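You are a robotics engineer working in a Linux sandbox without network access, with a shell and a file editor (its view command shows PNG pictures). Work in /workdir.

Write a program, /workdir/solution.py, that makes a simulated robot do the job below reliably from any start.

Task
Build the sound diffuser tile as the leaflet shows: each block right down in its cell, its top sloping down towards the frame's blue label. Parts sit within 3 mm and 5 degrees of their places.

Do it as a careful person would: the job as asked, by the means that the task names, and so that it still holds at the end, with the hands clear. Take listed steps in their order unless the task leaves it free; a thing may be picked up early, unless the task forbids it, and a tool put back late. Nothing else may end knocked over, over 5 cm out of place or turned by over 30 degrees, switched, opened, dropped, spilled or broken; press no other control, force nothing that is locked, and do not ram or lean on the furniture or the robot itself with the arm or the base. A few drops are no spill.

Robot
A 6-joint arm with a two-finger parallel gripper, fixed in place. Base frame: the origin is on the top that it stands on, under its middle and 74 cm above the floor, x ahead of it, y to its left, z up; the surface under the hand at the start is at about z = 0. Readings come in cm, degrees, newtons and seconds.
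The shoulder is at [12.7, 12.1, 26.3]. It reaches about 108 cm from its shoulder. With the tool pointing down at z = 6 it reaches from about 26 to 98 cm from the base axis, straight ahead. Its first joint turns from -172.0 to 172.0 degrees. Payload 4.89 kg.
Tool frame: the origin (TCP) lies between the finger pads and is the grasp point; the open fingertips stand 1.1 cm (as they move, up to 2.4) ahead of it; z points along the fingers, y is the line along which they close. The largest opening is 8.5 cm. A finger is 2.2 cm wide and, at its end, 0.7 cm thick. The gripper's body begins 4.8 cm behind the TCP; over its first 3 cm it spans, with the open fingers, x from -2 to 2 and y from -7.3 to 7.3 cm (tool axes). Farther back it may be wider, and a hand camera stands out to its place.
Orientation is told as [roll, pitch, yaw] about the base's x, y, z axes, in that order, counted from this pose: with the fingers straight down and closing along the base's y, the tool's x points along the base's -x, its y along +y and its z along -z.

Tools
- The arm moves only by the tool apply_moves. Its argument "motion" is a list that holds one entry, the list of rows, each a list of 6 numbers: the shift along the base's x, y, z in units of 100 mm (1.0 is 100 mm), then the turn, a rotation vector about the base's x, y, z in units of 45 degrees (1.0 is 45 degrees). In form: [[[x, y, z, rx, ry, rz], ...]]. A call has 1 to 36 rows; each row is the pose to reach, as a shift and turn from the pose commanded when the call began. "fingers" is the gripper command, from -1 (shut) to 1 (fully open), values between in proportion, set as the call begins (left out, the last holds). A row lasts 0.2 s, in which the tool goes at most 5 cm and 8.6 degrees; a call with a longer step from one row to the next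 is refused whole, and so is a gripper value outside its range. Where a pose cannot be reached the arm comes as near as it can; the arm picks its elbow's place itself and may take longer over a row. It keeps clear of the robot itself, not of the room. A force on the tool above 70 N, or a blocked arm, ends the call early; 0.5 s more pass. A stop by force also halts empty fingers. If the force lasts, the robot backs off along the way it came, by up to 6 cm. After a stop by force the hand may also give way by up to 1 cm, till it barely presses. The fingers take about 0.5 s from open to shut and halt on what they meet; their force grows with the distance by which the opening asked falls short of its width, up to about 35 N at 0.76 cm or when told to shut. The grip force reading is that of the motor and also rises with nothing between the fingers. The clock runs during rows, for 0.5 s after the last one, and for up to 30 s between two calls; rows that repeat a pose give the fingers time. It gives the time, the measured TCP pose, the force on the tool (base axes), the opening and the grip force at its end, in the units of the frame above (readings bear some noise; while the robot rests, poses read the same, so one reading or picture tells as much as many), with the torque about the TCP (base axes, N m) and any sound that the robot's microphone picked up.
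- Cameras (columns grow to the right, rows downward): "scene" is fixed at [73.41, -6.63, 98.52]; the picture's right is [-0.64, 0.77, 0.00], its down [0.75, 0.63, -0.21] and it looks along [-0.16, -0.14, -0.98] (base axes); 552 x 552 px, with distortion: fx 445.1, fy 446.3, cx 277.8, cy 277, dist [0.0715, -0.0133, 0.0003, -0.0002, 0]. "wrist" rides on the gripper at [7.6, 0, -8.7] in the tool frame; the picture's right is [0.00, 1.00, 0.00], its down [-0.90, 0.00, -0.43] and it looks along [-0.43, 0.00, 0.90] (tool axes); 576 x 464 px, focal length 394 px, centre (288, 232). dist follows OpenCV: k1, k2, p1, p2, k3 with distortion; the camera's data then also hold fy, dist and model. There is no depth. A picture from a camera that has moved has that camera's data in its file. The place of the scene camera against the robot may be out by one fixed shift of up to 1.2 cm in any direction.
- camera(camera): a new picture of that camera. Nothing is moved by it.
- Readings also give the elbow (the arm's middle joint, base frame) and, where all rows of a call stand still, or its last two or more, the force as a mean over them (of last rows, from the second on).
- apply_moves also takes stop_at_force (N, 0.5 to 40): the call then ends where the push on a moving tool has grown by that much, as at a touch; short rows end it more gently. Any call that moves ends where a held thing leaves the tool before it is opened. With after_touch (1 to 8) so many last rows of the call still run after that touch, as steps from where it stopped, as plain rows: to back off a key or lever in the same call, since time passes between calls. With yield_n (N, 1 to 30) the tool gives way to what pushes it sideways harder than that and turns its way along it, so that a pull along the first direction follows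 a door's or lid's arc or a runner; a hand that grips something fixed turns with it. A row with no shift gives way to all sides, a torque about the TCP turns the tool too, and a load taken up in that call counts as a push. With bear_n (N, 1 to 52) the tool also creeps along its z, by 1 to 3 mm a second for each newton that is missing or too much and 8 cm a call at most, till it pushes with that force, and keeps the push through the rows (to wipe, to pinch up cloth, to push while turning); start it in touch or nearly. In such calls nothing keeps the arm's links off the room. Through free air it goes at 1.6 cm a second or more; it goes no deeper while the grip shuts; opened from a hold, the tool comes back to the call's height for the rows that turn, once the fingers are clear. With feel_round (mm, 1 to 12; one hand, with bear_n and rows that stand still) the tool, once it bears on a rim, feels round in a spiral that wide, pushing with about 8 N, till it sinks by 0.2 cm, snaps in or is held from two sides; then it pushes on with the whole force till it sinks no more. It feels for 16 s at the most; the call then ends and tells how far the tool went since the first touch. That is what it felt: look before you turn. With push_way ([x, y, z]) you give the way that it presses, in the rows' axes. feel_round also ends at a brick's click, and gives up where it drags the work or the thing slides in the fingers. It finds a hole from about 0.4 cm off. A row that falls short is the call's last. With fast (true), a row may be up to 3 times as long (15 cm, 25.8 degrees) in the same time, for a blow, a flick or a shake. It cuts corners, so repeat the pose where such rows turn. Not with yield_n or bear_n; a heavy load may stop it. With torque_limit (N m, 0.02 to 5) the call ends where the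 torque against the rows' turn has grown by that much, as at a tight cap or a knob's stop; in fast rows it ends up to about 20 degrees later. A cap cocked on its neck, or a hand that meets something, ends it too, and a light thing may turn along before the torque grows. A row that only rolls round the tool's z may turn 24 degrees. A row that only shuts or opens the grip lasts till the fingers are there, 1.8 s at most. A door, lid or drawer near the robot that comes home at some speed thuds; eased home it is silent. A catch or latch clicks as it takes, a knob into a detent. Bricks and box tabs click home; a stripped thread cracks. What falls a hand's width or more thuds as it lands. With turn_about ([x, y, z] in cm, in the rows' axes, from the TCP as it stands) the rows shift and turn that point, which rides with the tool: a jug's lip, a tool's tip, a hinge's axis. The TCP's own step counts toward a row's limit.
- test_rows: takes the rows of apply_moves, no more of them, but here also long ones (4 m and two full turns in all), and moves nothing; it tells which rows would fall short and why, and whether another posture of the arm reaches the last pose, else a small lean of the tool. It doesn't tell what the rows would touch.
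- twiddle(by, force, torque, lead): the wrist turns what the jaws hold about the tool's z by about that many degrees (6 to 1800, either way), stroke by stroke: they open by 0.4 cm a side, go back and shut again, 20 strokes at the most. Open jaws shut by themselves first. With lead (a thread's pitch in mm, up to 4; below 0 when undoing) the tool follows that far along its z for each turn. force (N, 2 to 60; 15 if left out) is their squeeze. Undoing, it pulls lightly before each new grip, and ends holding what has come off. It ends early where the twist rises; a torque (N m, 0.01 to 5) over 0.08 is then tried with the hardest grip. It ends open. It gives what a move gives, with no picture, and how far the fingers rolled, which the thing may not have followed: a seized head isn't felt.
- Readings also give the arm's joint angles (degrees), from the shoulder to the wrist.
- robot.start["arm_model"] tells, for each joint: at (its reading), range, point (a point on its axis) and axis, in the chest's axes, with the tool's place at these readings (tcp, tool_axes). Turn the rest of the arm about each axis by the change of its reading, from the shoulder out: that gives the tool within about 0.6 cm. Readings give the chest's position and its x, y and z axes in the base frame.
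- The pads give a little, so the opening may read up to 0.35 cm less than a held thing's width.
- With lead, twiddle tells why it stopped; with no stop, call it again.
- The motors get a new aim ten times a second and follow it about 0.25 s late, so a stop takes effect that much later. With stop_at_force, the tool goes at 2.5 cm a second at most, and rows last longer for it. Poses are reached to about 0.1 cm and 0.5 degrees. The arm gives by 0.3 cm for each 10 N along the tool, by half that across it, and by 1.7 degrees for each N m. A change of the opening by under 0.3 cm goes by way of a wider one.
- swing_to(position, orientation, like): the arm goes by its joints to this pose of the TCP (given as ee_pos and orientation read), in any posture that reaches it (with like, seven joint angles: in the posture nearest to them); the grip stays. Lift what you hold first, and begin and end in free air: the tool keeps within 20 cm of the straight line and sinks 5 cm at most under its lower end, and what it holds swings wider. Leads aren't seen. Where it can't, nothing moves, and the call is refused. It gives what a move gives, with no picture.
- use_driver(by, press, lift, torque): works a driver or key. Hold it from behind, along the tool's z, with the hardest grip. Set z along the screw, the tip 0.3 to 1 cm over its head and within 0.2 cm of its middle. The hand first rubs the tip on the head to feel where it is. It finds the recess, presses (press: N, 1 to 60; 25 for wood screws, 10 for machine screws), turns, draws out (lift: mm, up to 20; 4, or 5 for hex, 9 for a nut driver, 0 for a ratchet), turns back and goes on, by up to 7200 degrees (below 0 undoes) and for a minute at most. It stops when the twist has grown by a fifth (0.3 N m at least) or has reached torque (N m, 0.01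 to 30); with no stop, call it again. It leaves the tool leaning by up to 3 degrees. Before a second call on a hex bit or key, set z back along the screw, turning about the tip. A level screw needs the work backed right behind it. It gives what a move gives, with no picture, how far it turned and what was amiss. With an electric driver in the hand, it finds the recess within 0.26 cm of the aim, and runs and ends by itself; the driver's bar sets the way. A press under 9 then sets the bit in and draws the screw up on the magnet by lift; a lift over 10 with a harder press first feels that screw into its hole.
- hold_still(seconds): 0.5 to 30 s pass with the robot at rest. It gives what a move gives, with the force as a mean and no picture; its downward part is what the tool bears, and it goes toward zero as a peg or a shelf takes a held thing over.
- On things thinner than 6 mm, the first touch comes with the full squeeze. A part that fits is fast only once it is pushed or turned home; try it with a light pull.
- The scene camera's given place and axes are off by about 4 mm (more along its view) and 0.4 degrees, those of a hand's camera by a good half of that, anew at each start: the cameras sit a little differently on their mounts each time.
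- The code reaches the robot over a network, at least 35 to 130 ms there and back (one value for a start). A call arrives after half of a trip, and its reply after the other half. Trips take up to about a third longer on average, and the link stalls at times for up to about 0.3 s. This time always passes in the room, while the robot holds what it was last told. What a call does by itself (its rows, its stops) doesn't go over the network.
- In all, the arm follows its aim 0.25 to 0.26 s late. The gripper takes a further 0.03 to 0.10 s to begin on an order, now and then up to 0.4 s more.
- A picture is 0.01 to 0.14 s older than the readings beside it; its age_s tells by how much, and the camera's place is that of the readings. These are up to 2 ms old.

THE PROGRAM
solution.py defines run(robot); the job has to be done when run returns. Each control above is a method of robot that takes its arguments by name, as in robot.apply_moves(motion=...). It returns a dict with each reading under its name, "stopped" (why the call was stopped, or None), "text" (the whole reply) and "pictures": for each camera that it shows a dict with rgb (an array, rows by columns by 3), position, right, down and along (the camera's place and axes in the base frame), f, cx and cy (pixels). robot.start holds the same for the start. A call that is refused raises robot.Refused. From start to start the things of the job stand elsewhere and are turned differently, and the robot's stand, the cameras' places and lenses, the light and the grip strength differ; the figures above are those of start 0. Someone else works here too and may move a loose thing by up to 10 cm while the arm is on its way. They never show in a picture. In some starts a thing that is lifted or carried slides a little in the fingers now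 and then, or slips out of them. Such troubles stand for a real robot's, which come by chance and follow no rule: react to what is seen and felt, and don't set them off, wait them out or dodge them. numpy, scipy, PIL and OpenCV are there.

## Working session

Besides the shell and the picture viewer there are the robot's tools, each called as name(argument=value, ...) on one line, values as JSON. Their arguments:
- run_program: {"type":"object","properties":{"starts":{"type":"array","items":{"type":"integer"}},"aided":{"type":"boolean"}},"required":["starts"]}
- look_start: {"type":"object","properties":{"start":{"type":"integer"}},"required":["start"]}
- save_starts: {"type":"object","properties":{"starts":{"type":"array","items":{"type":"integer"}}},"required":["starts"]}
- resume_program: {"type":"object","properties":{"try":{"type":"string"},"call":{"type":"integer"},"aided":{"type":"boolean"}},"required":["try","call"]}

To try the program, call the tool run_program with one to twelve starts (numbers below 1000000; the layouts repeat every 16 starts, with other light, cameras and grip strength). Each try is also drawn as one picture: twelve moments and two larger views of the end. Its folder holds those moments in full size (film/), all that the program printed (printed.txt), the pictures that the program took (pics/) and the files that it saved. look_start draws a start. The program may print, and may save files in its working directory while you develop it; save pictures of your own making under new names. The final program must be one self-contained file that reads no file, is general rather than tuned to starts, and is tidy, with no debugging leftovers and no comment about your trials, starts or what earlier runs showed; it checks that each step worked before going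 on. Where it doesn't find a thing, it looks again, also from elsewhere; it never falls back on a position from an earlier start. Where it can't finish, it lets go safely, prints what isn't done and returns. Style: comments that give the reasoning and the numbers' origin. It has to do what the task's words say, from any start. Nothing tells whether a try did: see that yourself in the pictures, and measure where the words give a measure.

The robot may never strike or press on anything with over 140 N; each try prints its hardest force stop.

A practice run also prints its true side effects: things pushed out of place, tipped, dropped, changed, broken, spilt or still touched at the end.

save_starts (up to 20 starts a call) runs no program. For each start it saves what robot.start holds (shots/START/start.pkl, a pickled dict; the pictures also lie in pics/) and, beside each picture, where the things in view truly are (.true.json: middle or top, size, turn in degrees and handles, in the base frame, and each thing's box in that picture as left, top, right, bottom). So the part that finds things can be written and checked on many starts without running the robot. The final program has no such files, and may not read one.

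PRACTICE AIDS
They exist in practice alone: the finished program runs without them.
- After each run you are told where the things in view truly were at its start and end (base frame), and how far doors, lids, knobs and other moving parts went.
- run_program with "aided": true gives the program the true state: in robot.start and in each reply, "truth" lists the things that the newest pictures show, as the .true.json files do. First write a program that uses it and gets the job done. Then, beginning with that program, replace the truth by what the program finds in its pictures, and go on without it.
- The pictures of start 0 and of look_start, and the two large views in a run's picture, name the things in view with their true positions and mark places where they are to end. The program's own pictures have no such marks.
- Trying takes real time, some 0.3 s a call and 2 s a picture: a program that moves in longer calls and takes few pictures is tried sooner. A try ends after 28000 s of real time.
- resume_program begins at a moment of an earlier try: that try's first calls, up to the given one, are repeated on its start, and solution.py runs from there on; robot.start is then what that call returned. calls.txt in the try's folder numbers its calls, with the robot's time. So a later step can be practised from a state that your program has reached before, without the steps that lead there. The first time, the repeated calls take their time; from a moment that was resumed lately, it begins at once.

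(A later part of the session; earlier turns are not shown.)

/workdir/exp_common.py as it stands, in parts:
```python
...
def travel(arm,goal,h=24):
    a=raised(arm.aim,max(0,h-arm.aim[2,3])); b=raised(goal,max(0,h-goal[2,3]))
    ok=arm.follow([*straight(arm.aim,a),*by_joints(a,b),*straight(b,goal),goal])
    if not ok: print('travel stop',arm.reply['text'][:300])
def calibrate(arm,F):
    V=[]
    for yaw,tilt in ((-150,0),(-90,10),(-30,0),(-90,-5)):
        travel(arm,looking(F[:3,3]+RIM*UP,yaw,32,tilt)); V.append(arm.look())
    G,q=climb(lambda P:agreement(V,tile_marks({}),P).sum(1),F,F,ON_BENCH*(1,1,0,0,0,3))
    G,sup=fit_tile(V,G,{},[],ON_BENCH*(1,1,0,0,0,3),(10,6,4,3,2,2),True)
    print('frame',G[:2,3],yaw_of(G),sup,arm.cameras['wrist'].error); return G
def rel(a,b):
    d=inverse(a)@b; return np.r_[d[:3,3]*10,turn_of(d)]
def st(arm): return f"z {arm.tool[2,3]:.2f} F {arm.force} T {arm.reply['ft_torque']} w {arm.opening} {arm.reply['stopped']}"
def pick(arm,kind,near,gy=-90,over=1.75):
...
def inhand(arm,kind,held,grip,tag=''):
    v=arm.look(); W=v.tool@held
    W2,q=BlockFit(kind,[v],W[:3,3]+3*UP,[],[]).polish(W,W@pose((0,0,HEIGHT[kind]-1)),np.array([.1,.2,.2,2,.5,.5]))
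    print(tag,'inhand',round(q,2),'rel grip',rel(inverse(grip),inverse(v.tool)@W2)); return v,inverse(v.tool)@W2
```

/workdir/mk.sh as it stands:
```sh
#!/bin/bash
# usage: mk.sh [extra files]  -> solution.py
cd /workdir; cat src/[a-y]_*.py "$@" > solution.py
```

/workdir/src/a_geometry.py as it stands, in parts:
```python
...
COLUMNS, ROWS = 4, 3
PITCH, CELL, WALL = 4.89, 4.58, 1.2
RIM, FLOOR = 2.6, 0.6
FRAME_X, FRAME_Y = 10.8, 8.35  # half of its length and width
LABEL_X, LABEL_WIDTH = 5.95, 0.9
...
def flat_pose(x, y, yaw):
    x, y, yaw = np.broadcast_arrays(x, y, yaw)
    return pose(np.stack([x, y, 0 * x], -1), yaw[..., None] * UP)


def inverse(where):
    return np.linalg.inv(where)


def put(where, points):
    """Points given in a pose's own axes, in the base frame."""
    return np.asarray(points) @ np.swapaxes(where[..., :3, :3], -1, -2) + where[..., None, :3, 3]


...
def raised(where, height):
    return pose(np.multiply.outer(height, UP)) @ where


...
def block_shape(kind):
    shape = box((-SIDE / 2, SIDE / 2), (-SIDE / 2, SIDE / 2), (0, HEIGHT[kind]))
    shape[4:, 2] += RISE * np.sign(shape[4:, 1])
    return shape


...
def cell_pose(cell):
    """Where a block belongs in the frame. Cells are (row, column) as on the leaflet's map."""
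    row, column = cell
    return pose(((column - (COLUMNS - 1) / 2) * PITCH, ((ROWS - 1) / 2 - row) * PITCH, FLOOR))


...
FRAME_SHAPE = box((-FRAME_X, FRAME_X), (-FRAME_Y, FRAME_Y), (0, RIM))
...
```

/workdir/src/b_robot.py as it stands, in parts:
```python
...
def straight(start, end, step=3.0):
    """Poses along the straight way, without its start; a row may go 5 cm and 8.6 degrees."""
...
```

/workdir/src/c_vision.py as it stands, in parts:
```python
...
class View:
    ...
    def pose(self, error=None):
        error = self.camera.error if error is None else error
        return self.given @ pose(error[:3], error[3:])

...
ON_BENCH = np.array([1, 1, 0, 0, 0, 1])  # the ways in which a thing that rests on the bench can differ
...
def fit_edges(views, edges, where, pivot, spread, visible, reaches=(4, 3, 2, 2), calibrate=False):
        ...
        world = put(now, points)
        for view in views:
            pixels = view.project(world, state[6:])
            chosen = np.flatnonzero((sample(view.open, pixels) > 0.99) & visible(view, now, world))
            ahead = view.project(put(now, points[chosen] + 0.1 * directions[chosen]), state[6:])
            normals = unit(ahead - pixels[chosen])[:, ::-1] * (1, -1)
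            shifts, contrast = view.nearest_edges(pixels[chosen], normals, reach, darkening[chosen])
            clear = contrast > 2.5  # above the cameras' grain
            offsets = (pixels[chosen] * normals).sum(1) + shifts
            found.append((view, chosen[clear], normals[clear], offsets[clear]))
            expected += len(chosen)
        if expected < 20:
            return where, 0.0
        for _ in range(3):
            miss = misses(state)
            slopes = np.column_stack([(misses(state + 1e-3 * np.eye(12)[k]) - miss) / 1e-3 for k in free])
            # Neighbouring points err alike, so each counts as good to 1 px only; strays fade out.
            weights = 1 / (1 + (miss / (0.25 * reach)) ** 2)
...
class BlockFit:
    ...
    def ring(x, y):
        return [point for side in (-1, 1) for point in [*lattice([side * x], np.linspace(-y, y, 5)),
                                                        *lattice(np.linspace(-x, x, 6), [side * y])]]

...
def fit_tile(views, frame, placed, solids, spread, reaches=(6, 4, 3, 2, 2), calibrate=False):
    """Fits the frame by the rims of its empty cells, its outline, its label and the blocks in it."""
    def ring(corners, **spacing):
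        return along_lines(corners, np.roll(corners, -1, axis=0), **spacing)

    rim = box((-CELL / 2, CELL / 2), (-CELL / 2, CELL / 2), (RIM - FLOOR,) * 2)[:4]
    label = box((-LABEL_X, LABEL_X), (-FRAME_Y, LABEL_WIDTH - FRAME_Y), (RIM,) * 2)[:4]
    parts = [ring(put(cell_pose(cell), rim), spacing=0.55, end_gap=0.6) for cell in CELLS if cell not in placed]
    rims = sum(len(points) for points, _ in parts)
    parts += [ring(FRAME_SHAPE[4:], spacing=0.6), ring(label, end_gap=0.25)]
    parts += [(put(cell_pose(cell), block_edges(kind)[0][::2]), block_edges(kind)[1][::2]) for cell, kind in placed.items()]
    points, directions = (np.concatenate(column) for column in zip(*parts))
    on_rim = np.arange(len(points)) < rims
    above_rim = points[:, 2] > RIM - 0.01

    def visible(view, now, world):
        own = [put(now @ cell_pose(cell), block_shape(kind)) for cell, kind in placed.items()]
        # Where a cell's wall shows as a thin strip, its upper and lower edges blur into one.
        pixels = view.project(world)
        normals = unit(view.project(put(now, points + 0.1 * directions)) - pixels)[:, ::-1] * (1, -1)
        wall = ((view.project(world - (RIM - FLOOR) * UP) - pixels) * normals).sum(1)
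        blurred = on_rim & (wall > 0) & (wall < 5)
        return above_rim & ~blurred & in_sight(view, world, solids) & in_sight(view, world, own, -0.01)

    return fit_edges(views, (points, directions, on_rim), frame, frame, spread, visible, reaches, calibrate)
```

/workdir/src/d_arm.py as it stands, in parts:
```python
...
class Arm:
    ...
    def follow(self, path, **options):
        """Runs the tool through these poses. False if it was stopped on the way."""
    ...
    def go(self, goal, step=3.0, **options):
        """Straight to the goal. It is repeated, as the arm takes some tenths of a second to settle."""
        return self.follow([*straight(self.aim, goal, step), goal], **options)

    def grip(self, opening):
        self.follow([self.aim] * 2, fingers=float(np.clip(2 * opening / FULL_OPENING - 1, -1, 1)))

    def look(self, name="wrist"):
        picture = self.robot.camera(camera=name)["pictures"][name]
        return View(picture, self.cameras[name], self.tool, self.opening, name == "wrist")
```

```bash
cd /workdir; python3 - <<'E'
p='src/a_geometry.py'; s=open(p).read()
s=s.replace('''PITCH, CELL, WALL = 4.89, 4.58, 1.2
RIM, FLOOR = 2.6, 0.6''','''PITCH, CELL, WALL = 4.87, 4.62, 1.16
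RIM, DIVIDER, FLOOR = 2.6, 2.52, 1.1  # heights of the outer wall, the dividers and the cells' floor''')
s=s.replace("FRAME_X, FRAME_Y = 10.8, 8.35","FRAME_X, FRAME_Y = 10.78, 8.35")
open(p,'w').write(s)
p='src/c_vision.py'; s=open(p).read()
s=s.replace('''    parts += [ring(FRAME_SHAPE[4:], spacing=0.6)''','''    parts += [ring(FRAME_SHAPE[4:], spacing=0.6)''')
s=s.replace('''    above_rim = points[:, 2] > RIM - 0.01
''','''    above_rim = points[:, 2] > RIM - 0.01
    points[on_rim & (abs(points[:, :2]) < (FRAME_X - 1.5, FRAME_Y - 1.5)).all(1), 2] = DIVIDER
''')
s=s.replace('''            offsets = (pixels[chosen] * normals).sum(1) + shifts
''','''            # Blur spreads a bright rim half a pixel into the dark beside it.
            offsets = (pixels[chosen] * normals).sum(1) + shifts - 0.5 * darkening[chosen]
''')
open(p,'w').write(s)
p='exp_common.py'; s=open(p).read()
s=s.replace("{arm.reply['stopped']}","{str(arm.reply['stopped'])[:17]}")
open(p,'w').write(s)
E
cat > exp1.py <<'E'
def run(robot):
    arm=Arm(robot); F=flat_pose(55.5,-33.4,176); G=calibrate(arm,F)
    kind='teal'; grip,held=pick(arm,kind,(49.2,-19.6))
    v,held=inhand(arm,kind,held,grip,'shut'); arm.go(raised(arm.aim,8))
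    k=0
    for cell in ((1,2),(2,0)):
      travel(arm,raised(G@cell_pose(cell)@inverse(held),RIM-FLOOR+.5),15)
      for mode in 'AB':
        for r in (0,.15,.15,.25,.25):
            k+=1; off=r*np.array([np.cos(k*2.4),np.sin(k*2.4)])
            v,held=inhand(arm,kind,held,grip,k); G2,sup=fit_tile([v],G,{},[put(v.tool@held,block_shape(kind))],ON_BENCH*(.3,.3,0,0,0,1),(6,4,3,2,2)); print(' frame',rel(G,G2)[[0,1,5]],round(sup,2)); G=G2
            goal=G@cell_pose(cell)@pose((*off,0))@inverse(held)
            if mode=='A':
                top=raised(goal,RIM-FLOOR+.1)
                arm.follow([top,top,*straight(top,raised(goal,-.7),.2)],stop_at_force=18)
            else:
                arm.go(raised(goal,RIM-FLOOR)); print('  pre',rel(G@cell_pose(cell),arm.tool@held)); t=arm.reply['time']
                arm.follow([arm.aim]*10,bear_n=12,feel_round=4); print('  ',round(arm.reply['time']-t,1),{a:b for a,b in arm.reply.items() if 'feel' in a or 'felt' in a or a=='stopped'})
                if k==6: print(arm.reply['text'])
            print(' after',mode,off,rel(G@cell_pose(cell),arm.tool@held),st(arm))
            arm.go(raised(arm.aim,RIM+.5-(arm.tool@held)[2,3]),.8)
    arm.go(raised(G@cell_pose(cell)@inverse(held),-.5),.2,stop_at_force=15); arm.grip(5.8); arm.go(raised(arm.aim,10)); arm.look()
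E
./mk.sh exp_common.py exp1.py
```

```text
(no output)
```

run_program(starts=[2], aided=true)

```text
start 2: the program ran to its end; ended at 174 s after 97 calls; force stops 0; side effects: none; picture: runs/008_start2/film.png
truly, at the start (base frame, cm): diffuser frame middle [55.5, -33.4, 1.3], turned 176.0 degrees; short diffuser block middle [70.4, -11.3, 2.3], turned -84.0 degrees; short diffuser block middle [43.1, -10.9, 2.3], turned -173.0 degrees; medium diffuser block middle [49.2, -19.6, 3.5], turned 1.0 degrees; medium diffuser block middle [80.6, -5.7, 3.5], turned -102.0 degrees; medium diffuser block middle [36.6, -31.2, 3.5], turned 63.0 degrees; tall diffuser block middle [72.9, -39.0, 4.8], turned 82.0 degrees; tall diffuser block middle [27.0, -41.5, 4.8], turned -61.0 degrees; tall diffuser block middle [83.7, -42.5, 4.8], turned -10.0 degrees; tallest diffuser block middle [36.9, -40.1, 6.0], turned -36.0 degrees; tallest diffuser block middle [88.3, -29.4, 6.0], turned -64.0 degrees
truly, at the end (base frame, cm): diffuser frame middle [55.5, -32.6, 1.3], turned 176.0 degrees; short diffuser block middle [70.4, -11.3, 2.3], turned -84.0 degrees; short diffuser block middle [43.1, -10.9, 2.3], turned -173.0 degrees; medium diffuser block middle [63.1, -28.2, 4.6], turned 176.0 degrees; medium diffuser block middle [80.6, -5.7, 3.5], turned -102.0 degrees; medium diffuser block middle [36.6, -31.2, 3.5], turned 63.0 degrees; tall diffuser block middle [72.9, -39.0, 4.8], turned 82.0 degrees; tall diffuser block middle [27.0, -41.5, 4.8], turned -61.0 degrees; tall diffuser block middle [83.7, -42.5, 4.8], turned -10.0 degrees; tallest diffuser block middle [36.9, -40.1, 6.0], turned -36.0 degrees; tallest diffuser block middle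 [88.3, -29.4, 6.0], turned -64.0 degrees; leaflet middle [58.4, -57.2, 20.3], turned -179.0 degrees
ter A [ 0.15 -0.03] [ 0.31 -0.79 -1.71  0.02  0.24  0.  ] z 7.61 F [-0.2  1.2 10.8] T [-0.03, 0.25, -0.03] w 4.47 None
14 inhand 0.92 rel grip [ 0.27  1.55  0.27  0.14  0.16 -0.12]
 frame [ 0.35 -0.37  0.22] 0.79
 after A [-0.14  0.2 ] [-2.56  1.96 13.16  0.04  0.36  0.27] z 9.09 F [-0.7  0.   0.4] T [-0.03, -0.03, 0.01] w 4.47 stopped in row 9:
15 inhand 0.94 rel grip [ 0.11  2.03  0.63  0.67  0.32 -0.09]
 frame [-0.24  0.01  0.09] 0.78
 after A [-0.03 -0.25] [-0.62 -2.05 12.61 -0.03  0.12 -0.29] z 9.00 F [-1.7  0.3  0.2] T [-0.03, 0.0, -0.02] w 4.47 stopped in row 9:
16 inhand 0.92 rel grip [ 0.14  0.33  0.95 -1.24  0.27 -0.17]
 frame [ 0.01 -0.19 -0.07] 0.82
  pre [ 0.   -1.57 15.67 -0.24 -0.23  0.2 ]
   3.1 {'stopped': 'stopped in row 10: it sank and bears again, or is held from two sides; the commanded pose is now the measured one'}
 after B [0. 0.] [ 0.8  -0.42 -1.42  0.16  0.17  0.11] z 7.56 F [-1.07  0.74  4.71] T [-0.01, 0.0, -0.02] w 4.47 stopped in row 10
17 inhand 0.93 rel grip [ 0.15  0.37  0.97 -1.18  0.28 -0.18]
 frame [-0.13 -0.51  0.24] 0.82
  pre [-1.83 -0.34 14.8   0.22  0.18 -0.14]
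   4.1 {'stopped': 'stopped in row 10: it sank and bears again, or is held from two sides; the commanded pose is now the measured one'}
 after B [-0.15  0.01] [ 0.64 -0.99 -1.7   0.22 -0.02  0.05] z 7.53 F [-1.37  0.73  5.65] T [0.02, -0.01, -0.02] w 4.47 stopped in row 10
18 inhand 0.94 rel grip [ 0.09  0.45  1.03 -1.14  0.37 -0.13]
 frame [ 0.08 -0.46  0.19] 0.74
  pre [ 1.38 -0.75 14.87  0.27  0.07 -0.09]
   18.3 {'stopped': None}
 after B [ 0.11 -0.11] [ 1.08 -0.67 -1.63  0.27  0.17 -0.68] z 7.53 F [-0.27 -0.02  6.88] T [-0.01, 0.07, 0.09] w 4.47 None
19 inhand 0.95 rel grip [ 0.08  0.49  1.05 -1.07  0.37 -0.14]
 frame [ 1.25 -0.83 -0.1 ] 0.78
  pre [ 0.29  1.86 12.46 -0.47 -0.33  0.4 ]
   3.4 {'stopped': 'stopped in row 10: it sank and bears again, or is held from two sides; the commanded pose is now the measured one'}
 after B [-0.01  0.25] [ 0.33  1.22 -1.61  0.43  0.08  0.2 ] z 7.53 F [-0.58  2.4   5.85] T [0.0, 0.01, -0.04] w 4.47 stopped in row 10
20 inhand 0.94 rel grip [ 0.14  0.45  1.07 -1.11  0.32 -0.12]
 frame [ 0.01  1.15 -0.18] 0.77
  pre [-1.23 -1.28 14.89 -0.01  0.12 -0.19]
   4.8 {'stopped': 'stopped in row 10: it sank and bears again, or is held from two sides; the commanded pose is now the measured one'}
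 after B [-0.16 -0.19] [-0.68 -0.01 -1.6   0.19  0.12 -0.49] z 7.53 F [-1.86  0.12  5.89] T [0.0, 0.0, -0.01] w 4.47 stopped in row 10
```

```bash
cd /workdir; cat runs/008_start2/printed.txt | cut -c1-330 | head -70
```

```text
frame [ 55.49 -33.44] 176.0679848196039 0.8842575800426934 [-0.04  0.03  0.12 -0.28 -0.08 -0.02]
block [-0.01 -0.18  0.    0.    0.    0.14] 0.8722232886250145
open [-0.12  0.03  0.    0.    0.   -1.05] 0.777170723258723 tool [-1.71 -0.32  0.3   0.   -0.2   0.14]
z 6.72 F [-0.12  0.28  0.61] T [-0.03, 0.0, 0.01] w 4.54 None 23.1
shut inhand 0.86 rel grip [-0.06  1.48 -0.7  -0.25  0.11 -0.81]
1 inhand 0.88 rel grip [-0.12  2.49 -1.35  0.49  0.23 -0.62]
 frame [0.37 0.1  0.08] 0.81
 after A [-0.  0.] [-0.4  -0.22 10.44  0.29  0.03  0.03] z 8.98 F [-1.5  0.2 -0.2] T [0.06, 0.07, -0.02] w 4.47 stopped in row 10
2 inhand 0.94 rel grip [ 0.12  2.29  0.32  0.26  0.06 -0.44]
 frame [ 0.1   0.21 -0.07] 0.82
 after A [ 0.01 -0.15] [ 0.09 -0.72 -0.   -0.44  0.16 -0.12] z 7.77 F [-2.3  0.4 13.8] T [0.14, 0.05, -0.01] w 4.47 None
3 inhand 0.91 rel grip [ 0.14  2.05  0.11  0.03  0.07 -0.31]
 frame [ 0.03 -0.79 -0.01] 0.85
 after A [0.09 0.12] [ 0.59  0.5  12.9  -0.37 -0.04  0.02] z 9.08 F [-0.4  1.8  3. ] T [0.11, -0.04, -0.02] w 4.47 stopped in row 9:
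4 inhand 0.85 rel grip [ 0.32  1.96  0.81 -0.2  -0.09 -0.29]
 frame [-0.08  0.03 -0.01] 0.87
 after A [-0.25 -0.04] [-1.41  1.29 13.12  0.2   0.11 -0.05] z 9.03 F [ 0.2  0.3 -0.2] T [0.01, 0.03, 0.01] w 4.47 stopped in row 8:
5 inhand 0.9 rel grip [ 0.59  2.69 -0.07  0.76 -0.33 -0.04]
 frame [ 0.01 -0.1  -0.  ] 0.87
 after A [ 0.21 -0.13] [ 1.33 -1.66 -1.2   0.26 -0.03  0.  ] z 7.69 F [-1.8  1.2  9.9] T [-0.08, 0.05, -0.01] w 4.47 None
6 inhand 0.91 rel grip [ 0.43  2.48 -0.17  0.64 -0.17 -0.01]
 frame [ 0.72 -2.34  0.11] 0.86
  pre [-0.57 -0.69 15.4  -0.06  0.03 -0.08]
   3.9 {'stopped': 'stopped in row 10: it sank and bears again, or is held from two sides; the commanded pose is now the measured one'}
time: 57.1
ee_pos: [53.01, -32.73, 7.69]
orientation: [-0.1, -0.5, 86.1]
contact_force: [-0.4, 0.6, 1.5]
mean force: [-1.53, -0.29, 5.58]
ft_torque: [-0.05, -0.03, -0.01]
gripper_width: 4.47
grasp_force: 22.4
joint angles: [-48.5, 30.7, 0.0, 111.4, 141.8, 89.6, -134.6]
elbow: [20.89, -15.89, 62.95]
joints allow a turn about the tool's z of: [310.0, -40.0]
the tool went since the first touch: [-0.02, 0.07, -1.26]
chest position: [-0.0, -0.01, 26.29]
chest axes: [[1.0, 0.0, 0.0], [0.0, 1.0, 0.0], [0.0, 0.0, 1.0]]
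stopped in row 10: it sank and bears again, or is held from two sides; the commanded pose is now the measured one
 after B [-0.  0.] [ 0.06 -0.62 -1.29  0.14 -0.07 -0.08] z 7.69 F [-1.53 -0.29  5.58] T [-0.05, -0.03, -0.01] w 4.47 stopped in row 10
7 inhand 0.91 rel grip [ 0.35  2.52 -0.15  0.75 -0.07 -0.  ]
 frame [-0.29 -0.59 -0.01] 0.81
  pre [-0.75 -0.97 14.63  0.25 -0.07 -0.06]
   3.2 {'stopped': 'stopped in row 10: it sank and bears again, or is held from two sides; the commanded pose is now the measured one'}
 after B [-0.07 -0.13] [-0.46 -1.   -1.16  0.45  0.13 -0.06] z 7.70 F [-1.22 -0.05  5.01] T [-0.03, 0.03, 0.0] w 4.47 stopped in row 10
8 inhand 0.94 rel grip [ 0.24  1.73  0.83 -0.19  0.03 -0.08]
 frame [-0.55 -1.24  0.05] 0.87
  pre [ 0.41 -0.06 14.03  0.01  0.13 -0.19]
   17.9 {'stopped': None}
 after B [0.14 0.05] [ 0.75  0.87 -0.66  0.11  0.03  0.51] z 7.65 F [-0.43  0.08  6.94] T [0.01, 0.02, -0.23] w 4.47 None
9 inhand 0.92 rel grip [ 0.25  1.66  0.23 -0.06  0.02 -0.07]
 frame [ 0.67 -0.26  0.14] 0.86
  pre [-2.52 -0.55 13.12 -0.26  0.02 -0.62]
   5.3 {'stopped': 'stopped in row 10: it sank and bears again, or is held from two sides; the commanded pose is now the measured one'}
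 after B [-0.23  0.1 ] [ 0.01 -0.09 -1.36  0.14  0.32  0.38] z 7.64 F [-0.93  0.26  6.77] T [-0.03, -0.01, 0.0] w 4.47 stopped in row 10
10 inhand 0.89 rel grip [ 0.36  1.77  0.35  0.1  -0.08 -0.09]
 frame [ 0.11 -0.32 -0.05] 0.88
  pre [ 0.79 -2.11 15.06  0.3   0.22 -0.08]
   3.2 {'stopped': 'stopped in row 10: it sank and bears again, or is held from two sides; the commanded pose is now the measured one'}
 after B [ 0.11 -0.23] [ 0.86 -1.7  -1.24  0.3   0.22 -0.08] z 7.64 F [-0.18 -0.37  4.53] T [0.01, -0.01, -0.01] w 4.47 stopped in row 10
11 inhand 0.94 rel grip [ 0.66  1.63  0.1   0.11 -0.27 -0.04]
 frame [ 0.41 -1.82 -0.07] 0.8
 after A [0. 0.] [ 0.15  0.03 -1.5   0.21 -0.07  0.04] z 7.64 F [-2.2  3.1 11.7] T [-0.05, 0.09, -0.03] w 4.47 None
12 inhand 0.93 rel grip [ 0.58  1.44  0.03 -0.   -0.21 -0.09]
 frame [-0.3   0.23 -0.09] 0.76
 after A [-0.13 -0.08] [-0.77  0.31 10.83  0.1  -0.21 -0.13] z 8.88 F [-0.4  0.3 -0.5] T [0.0, 0.0, 0.01] w 4.47 stopped in row 9:
13 inhand 0.92 rel grip [ 0.34  1.51  0.19  0.12  0.04 -0.11]
 frame [-1.37 -0.4  -0.25] 0.8
 after A [ 0.15 -0.03] [ 0.31 -0.79 -1.71  0.02  0.24  0.  ] z 7.61 F [-0.2  1.2 10.8] T [-0.03, 0.25, -0.03] w 4.47 None
14 inhand 0.92 rel grip [ 0.27  1.55  0.27  0.14  0.16 -0.12]
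```

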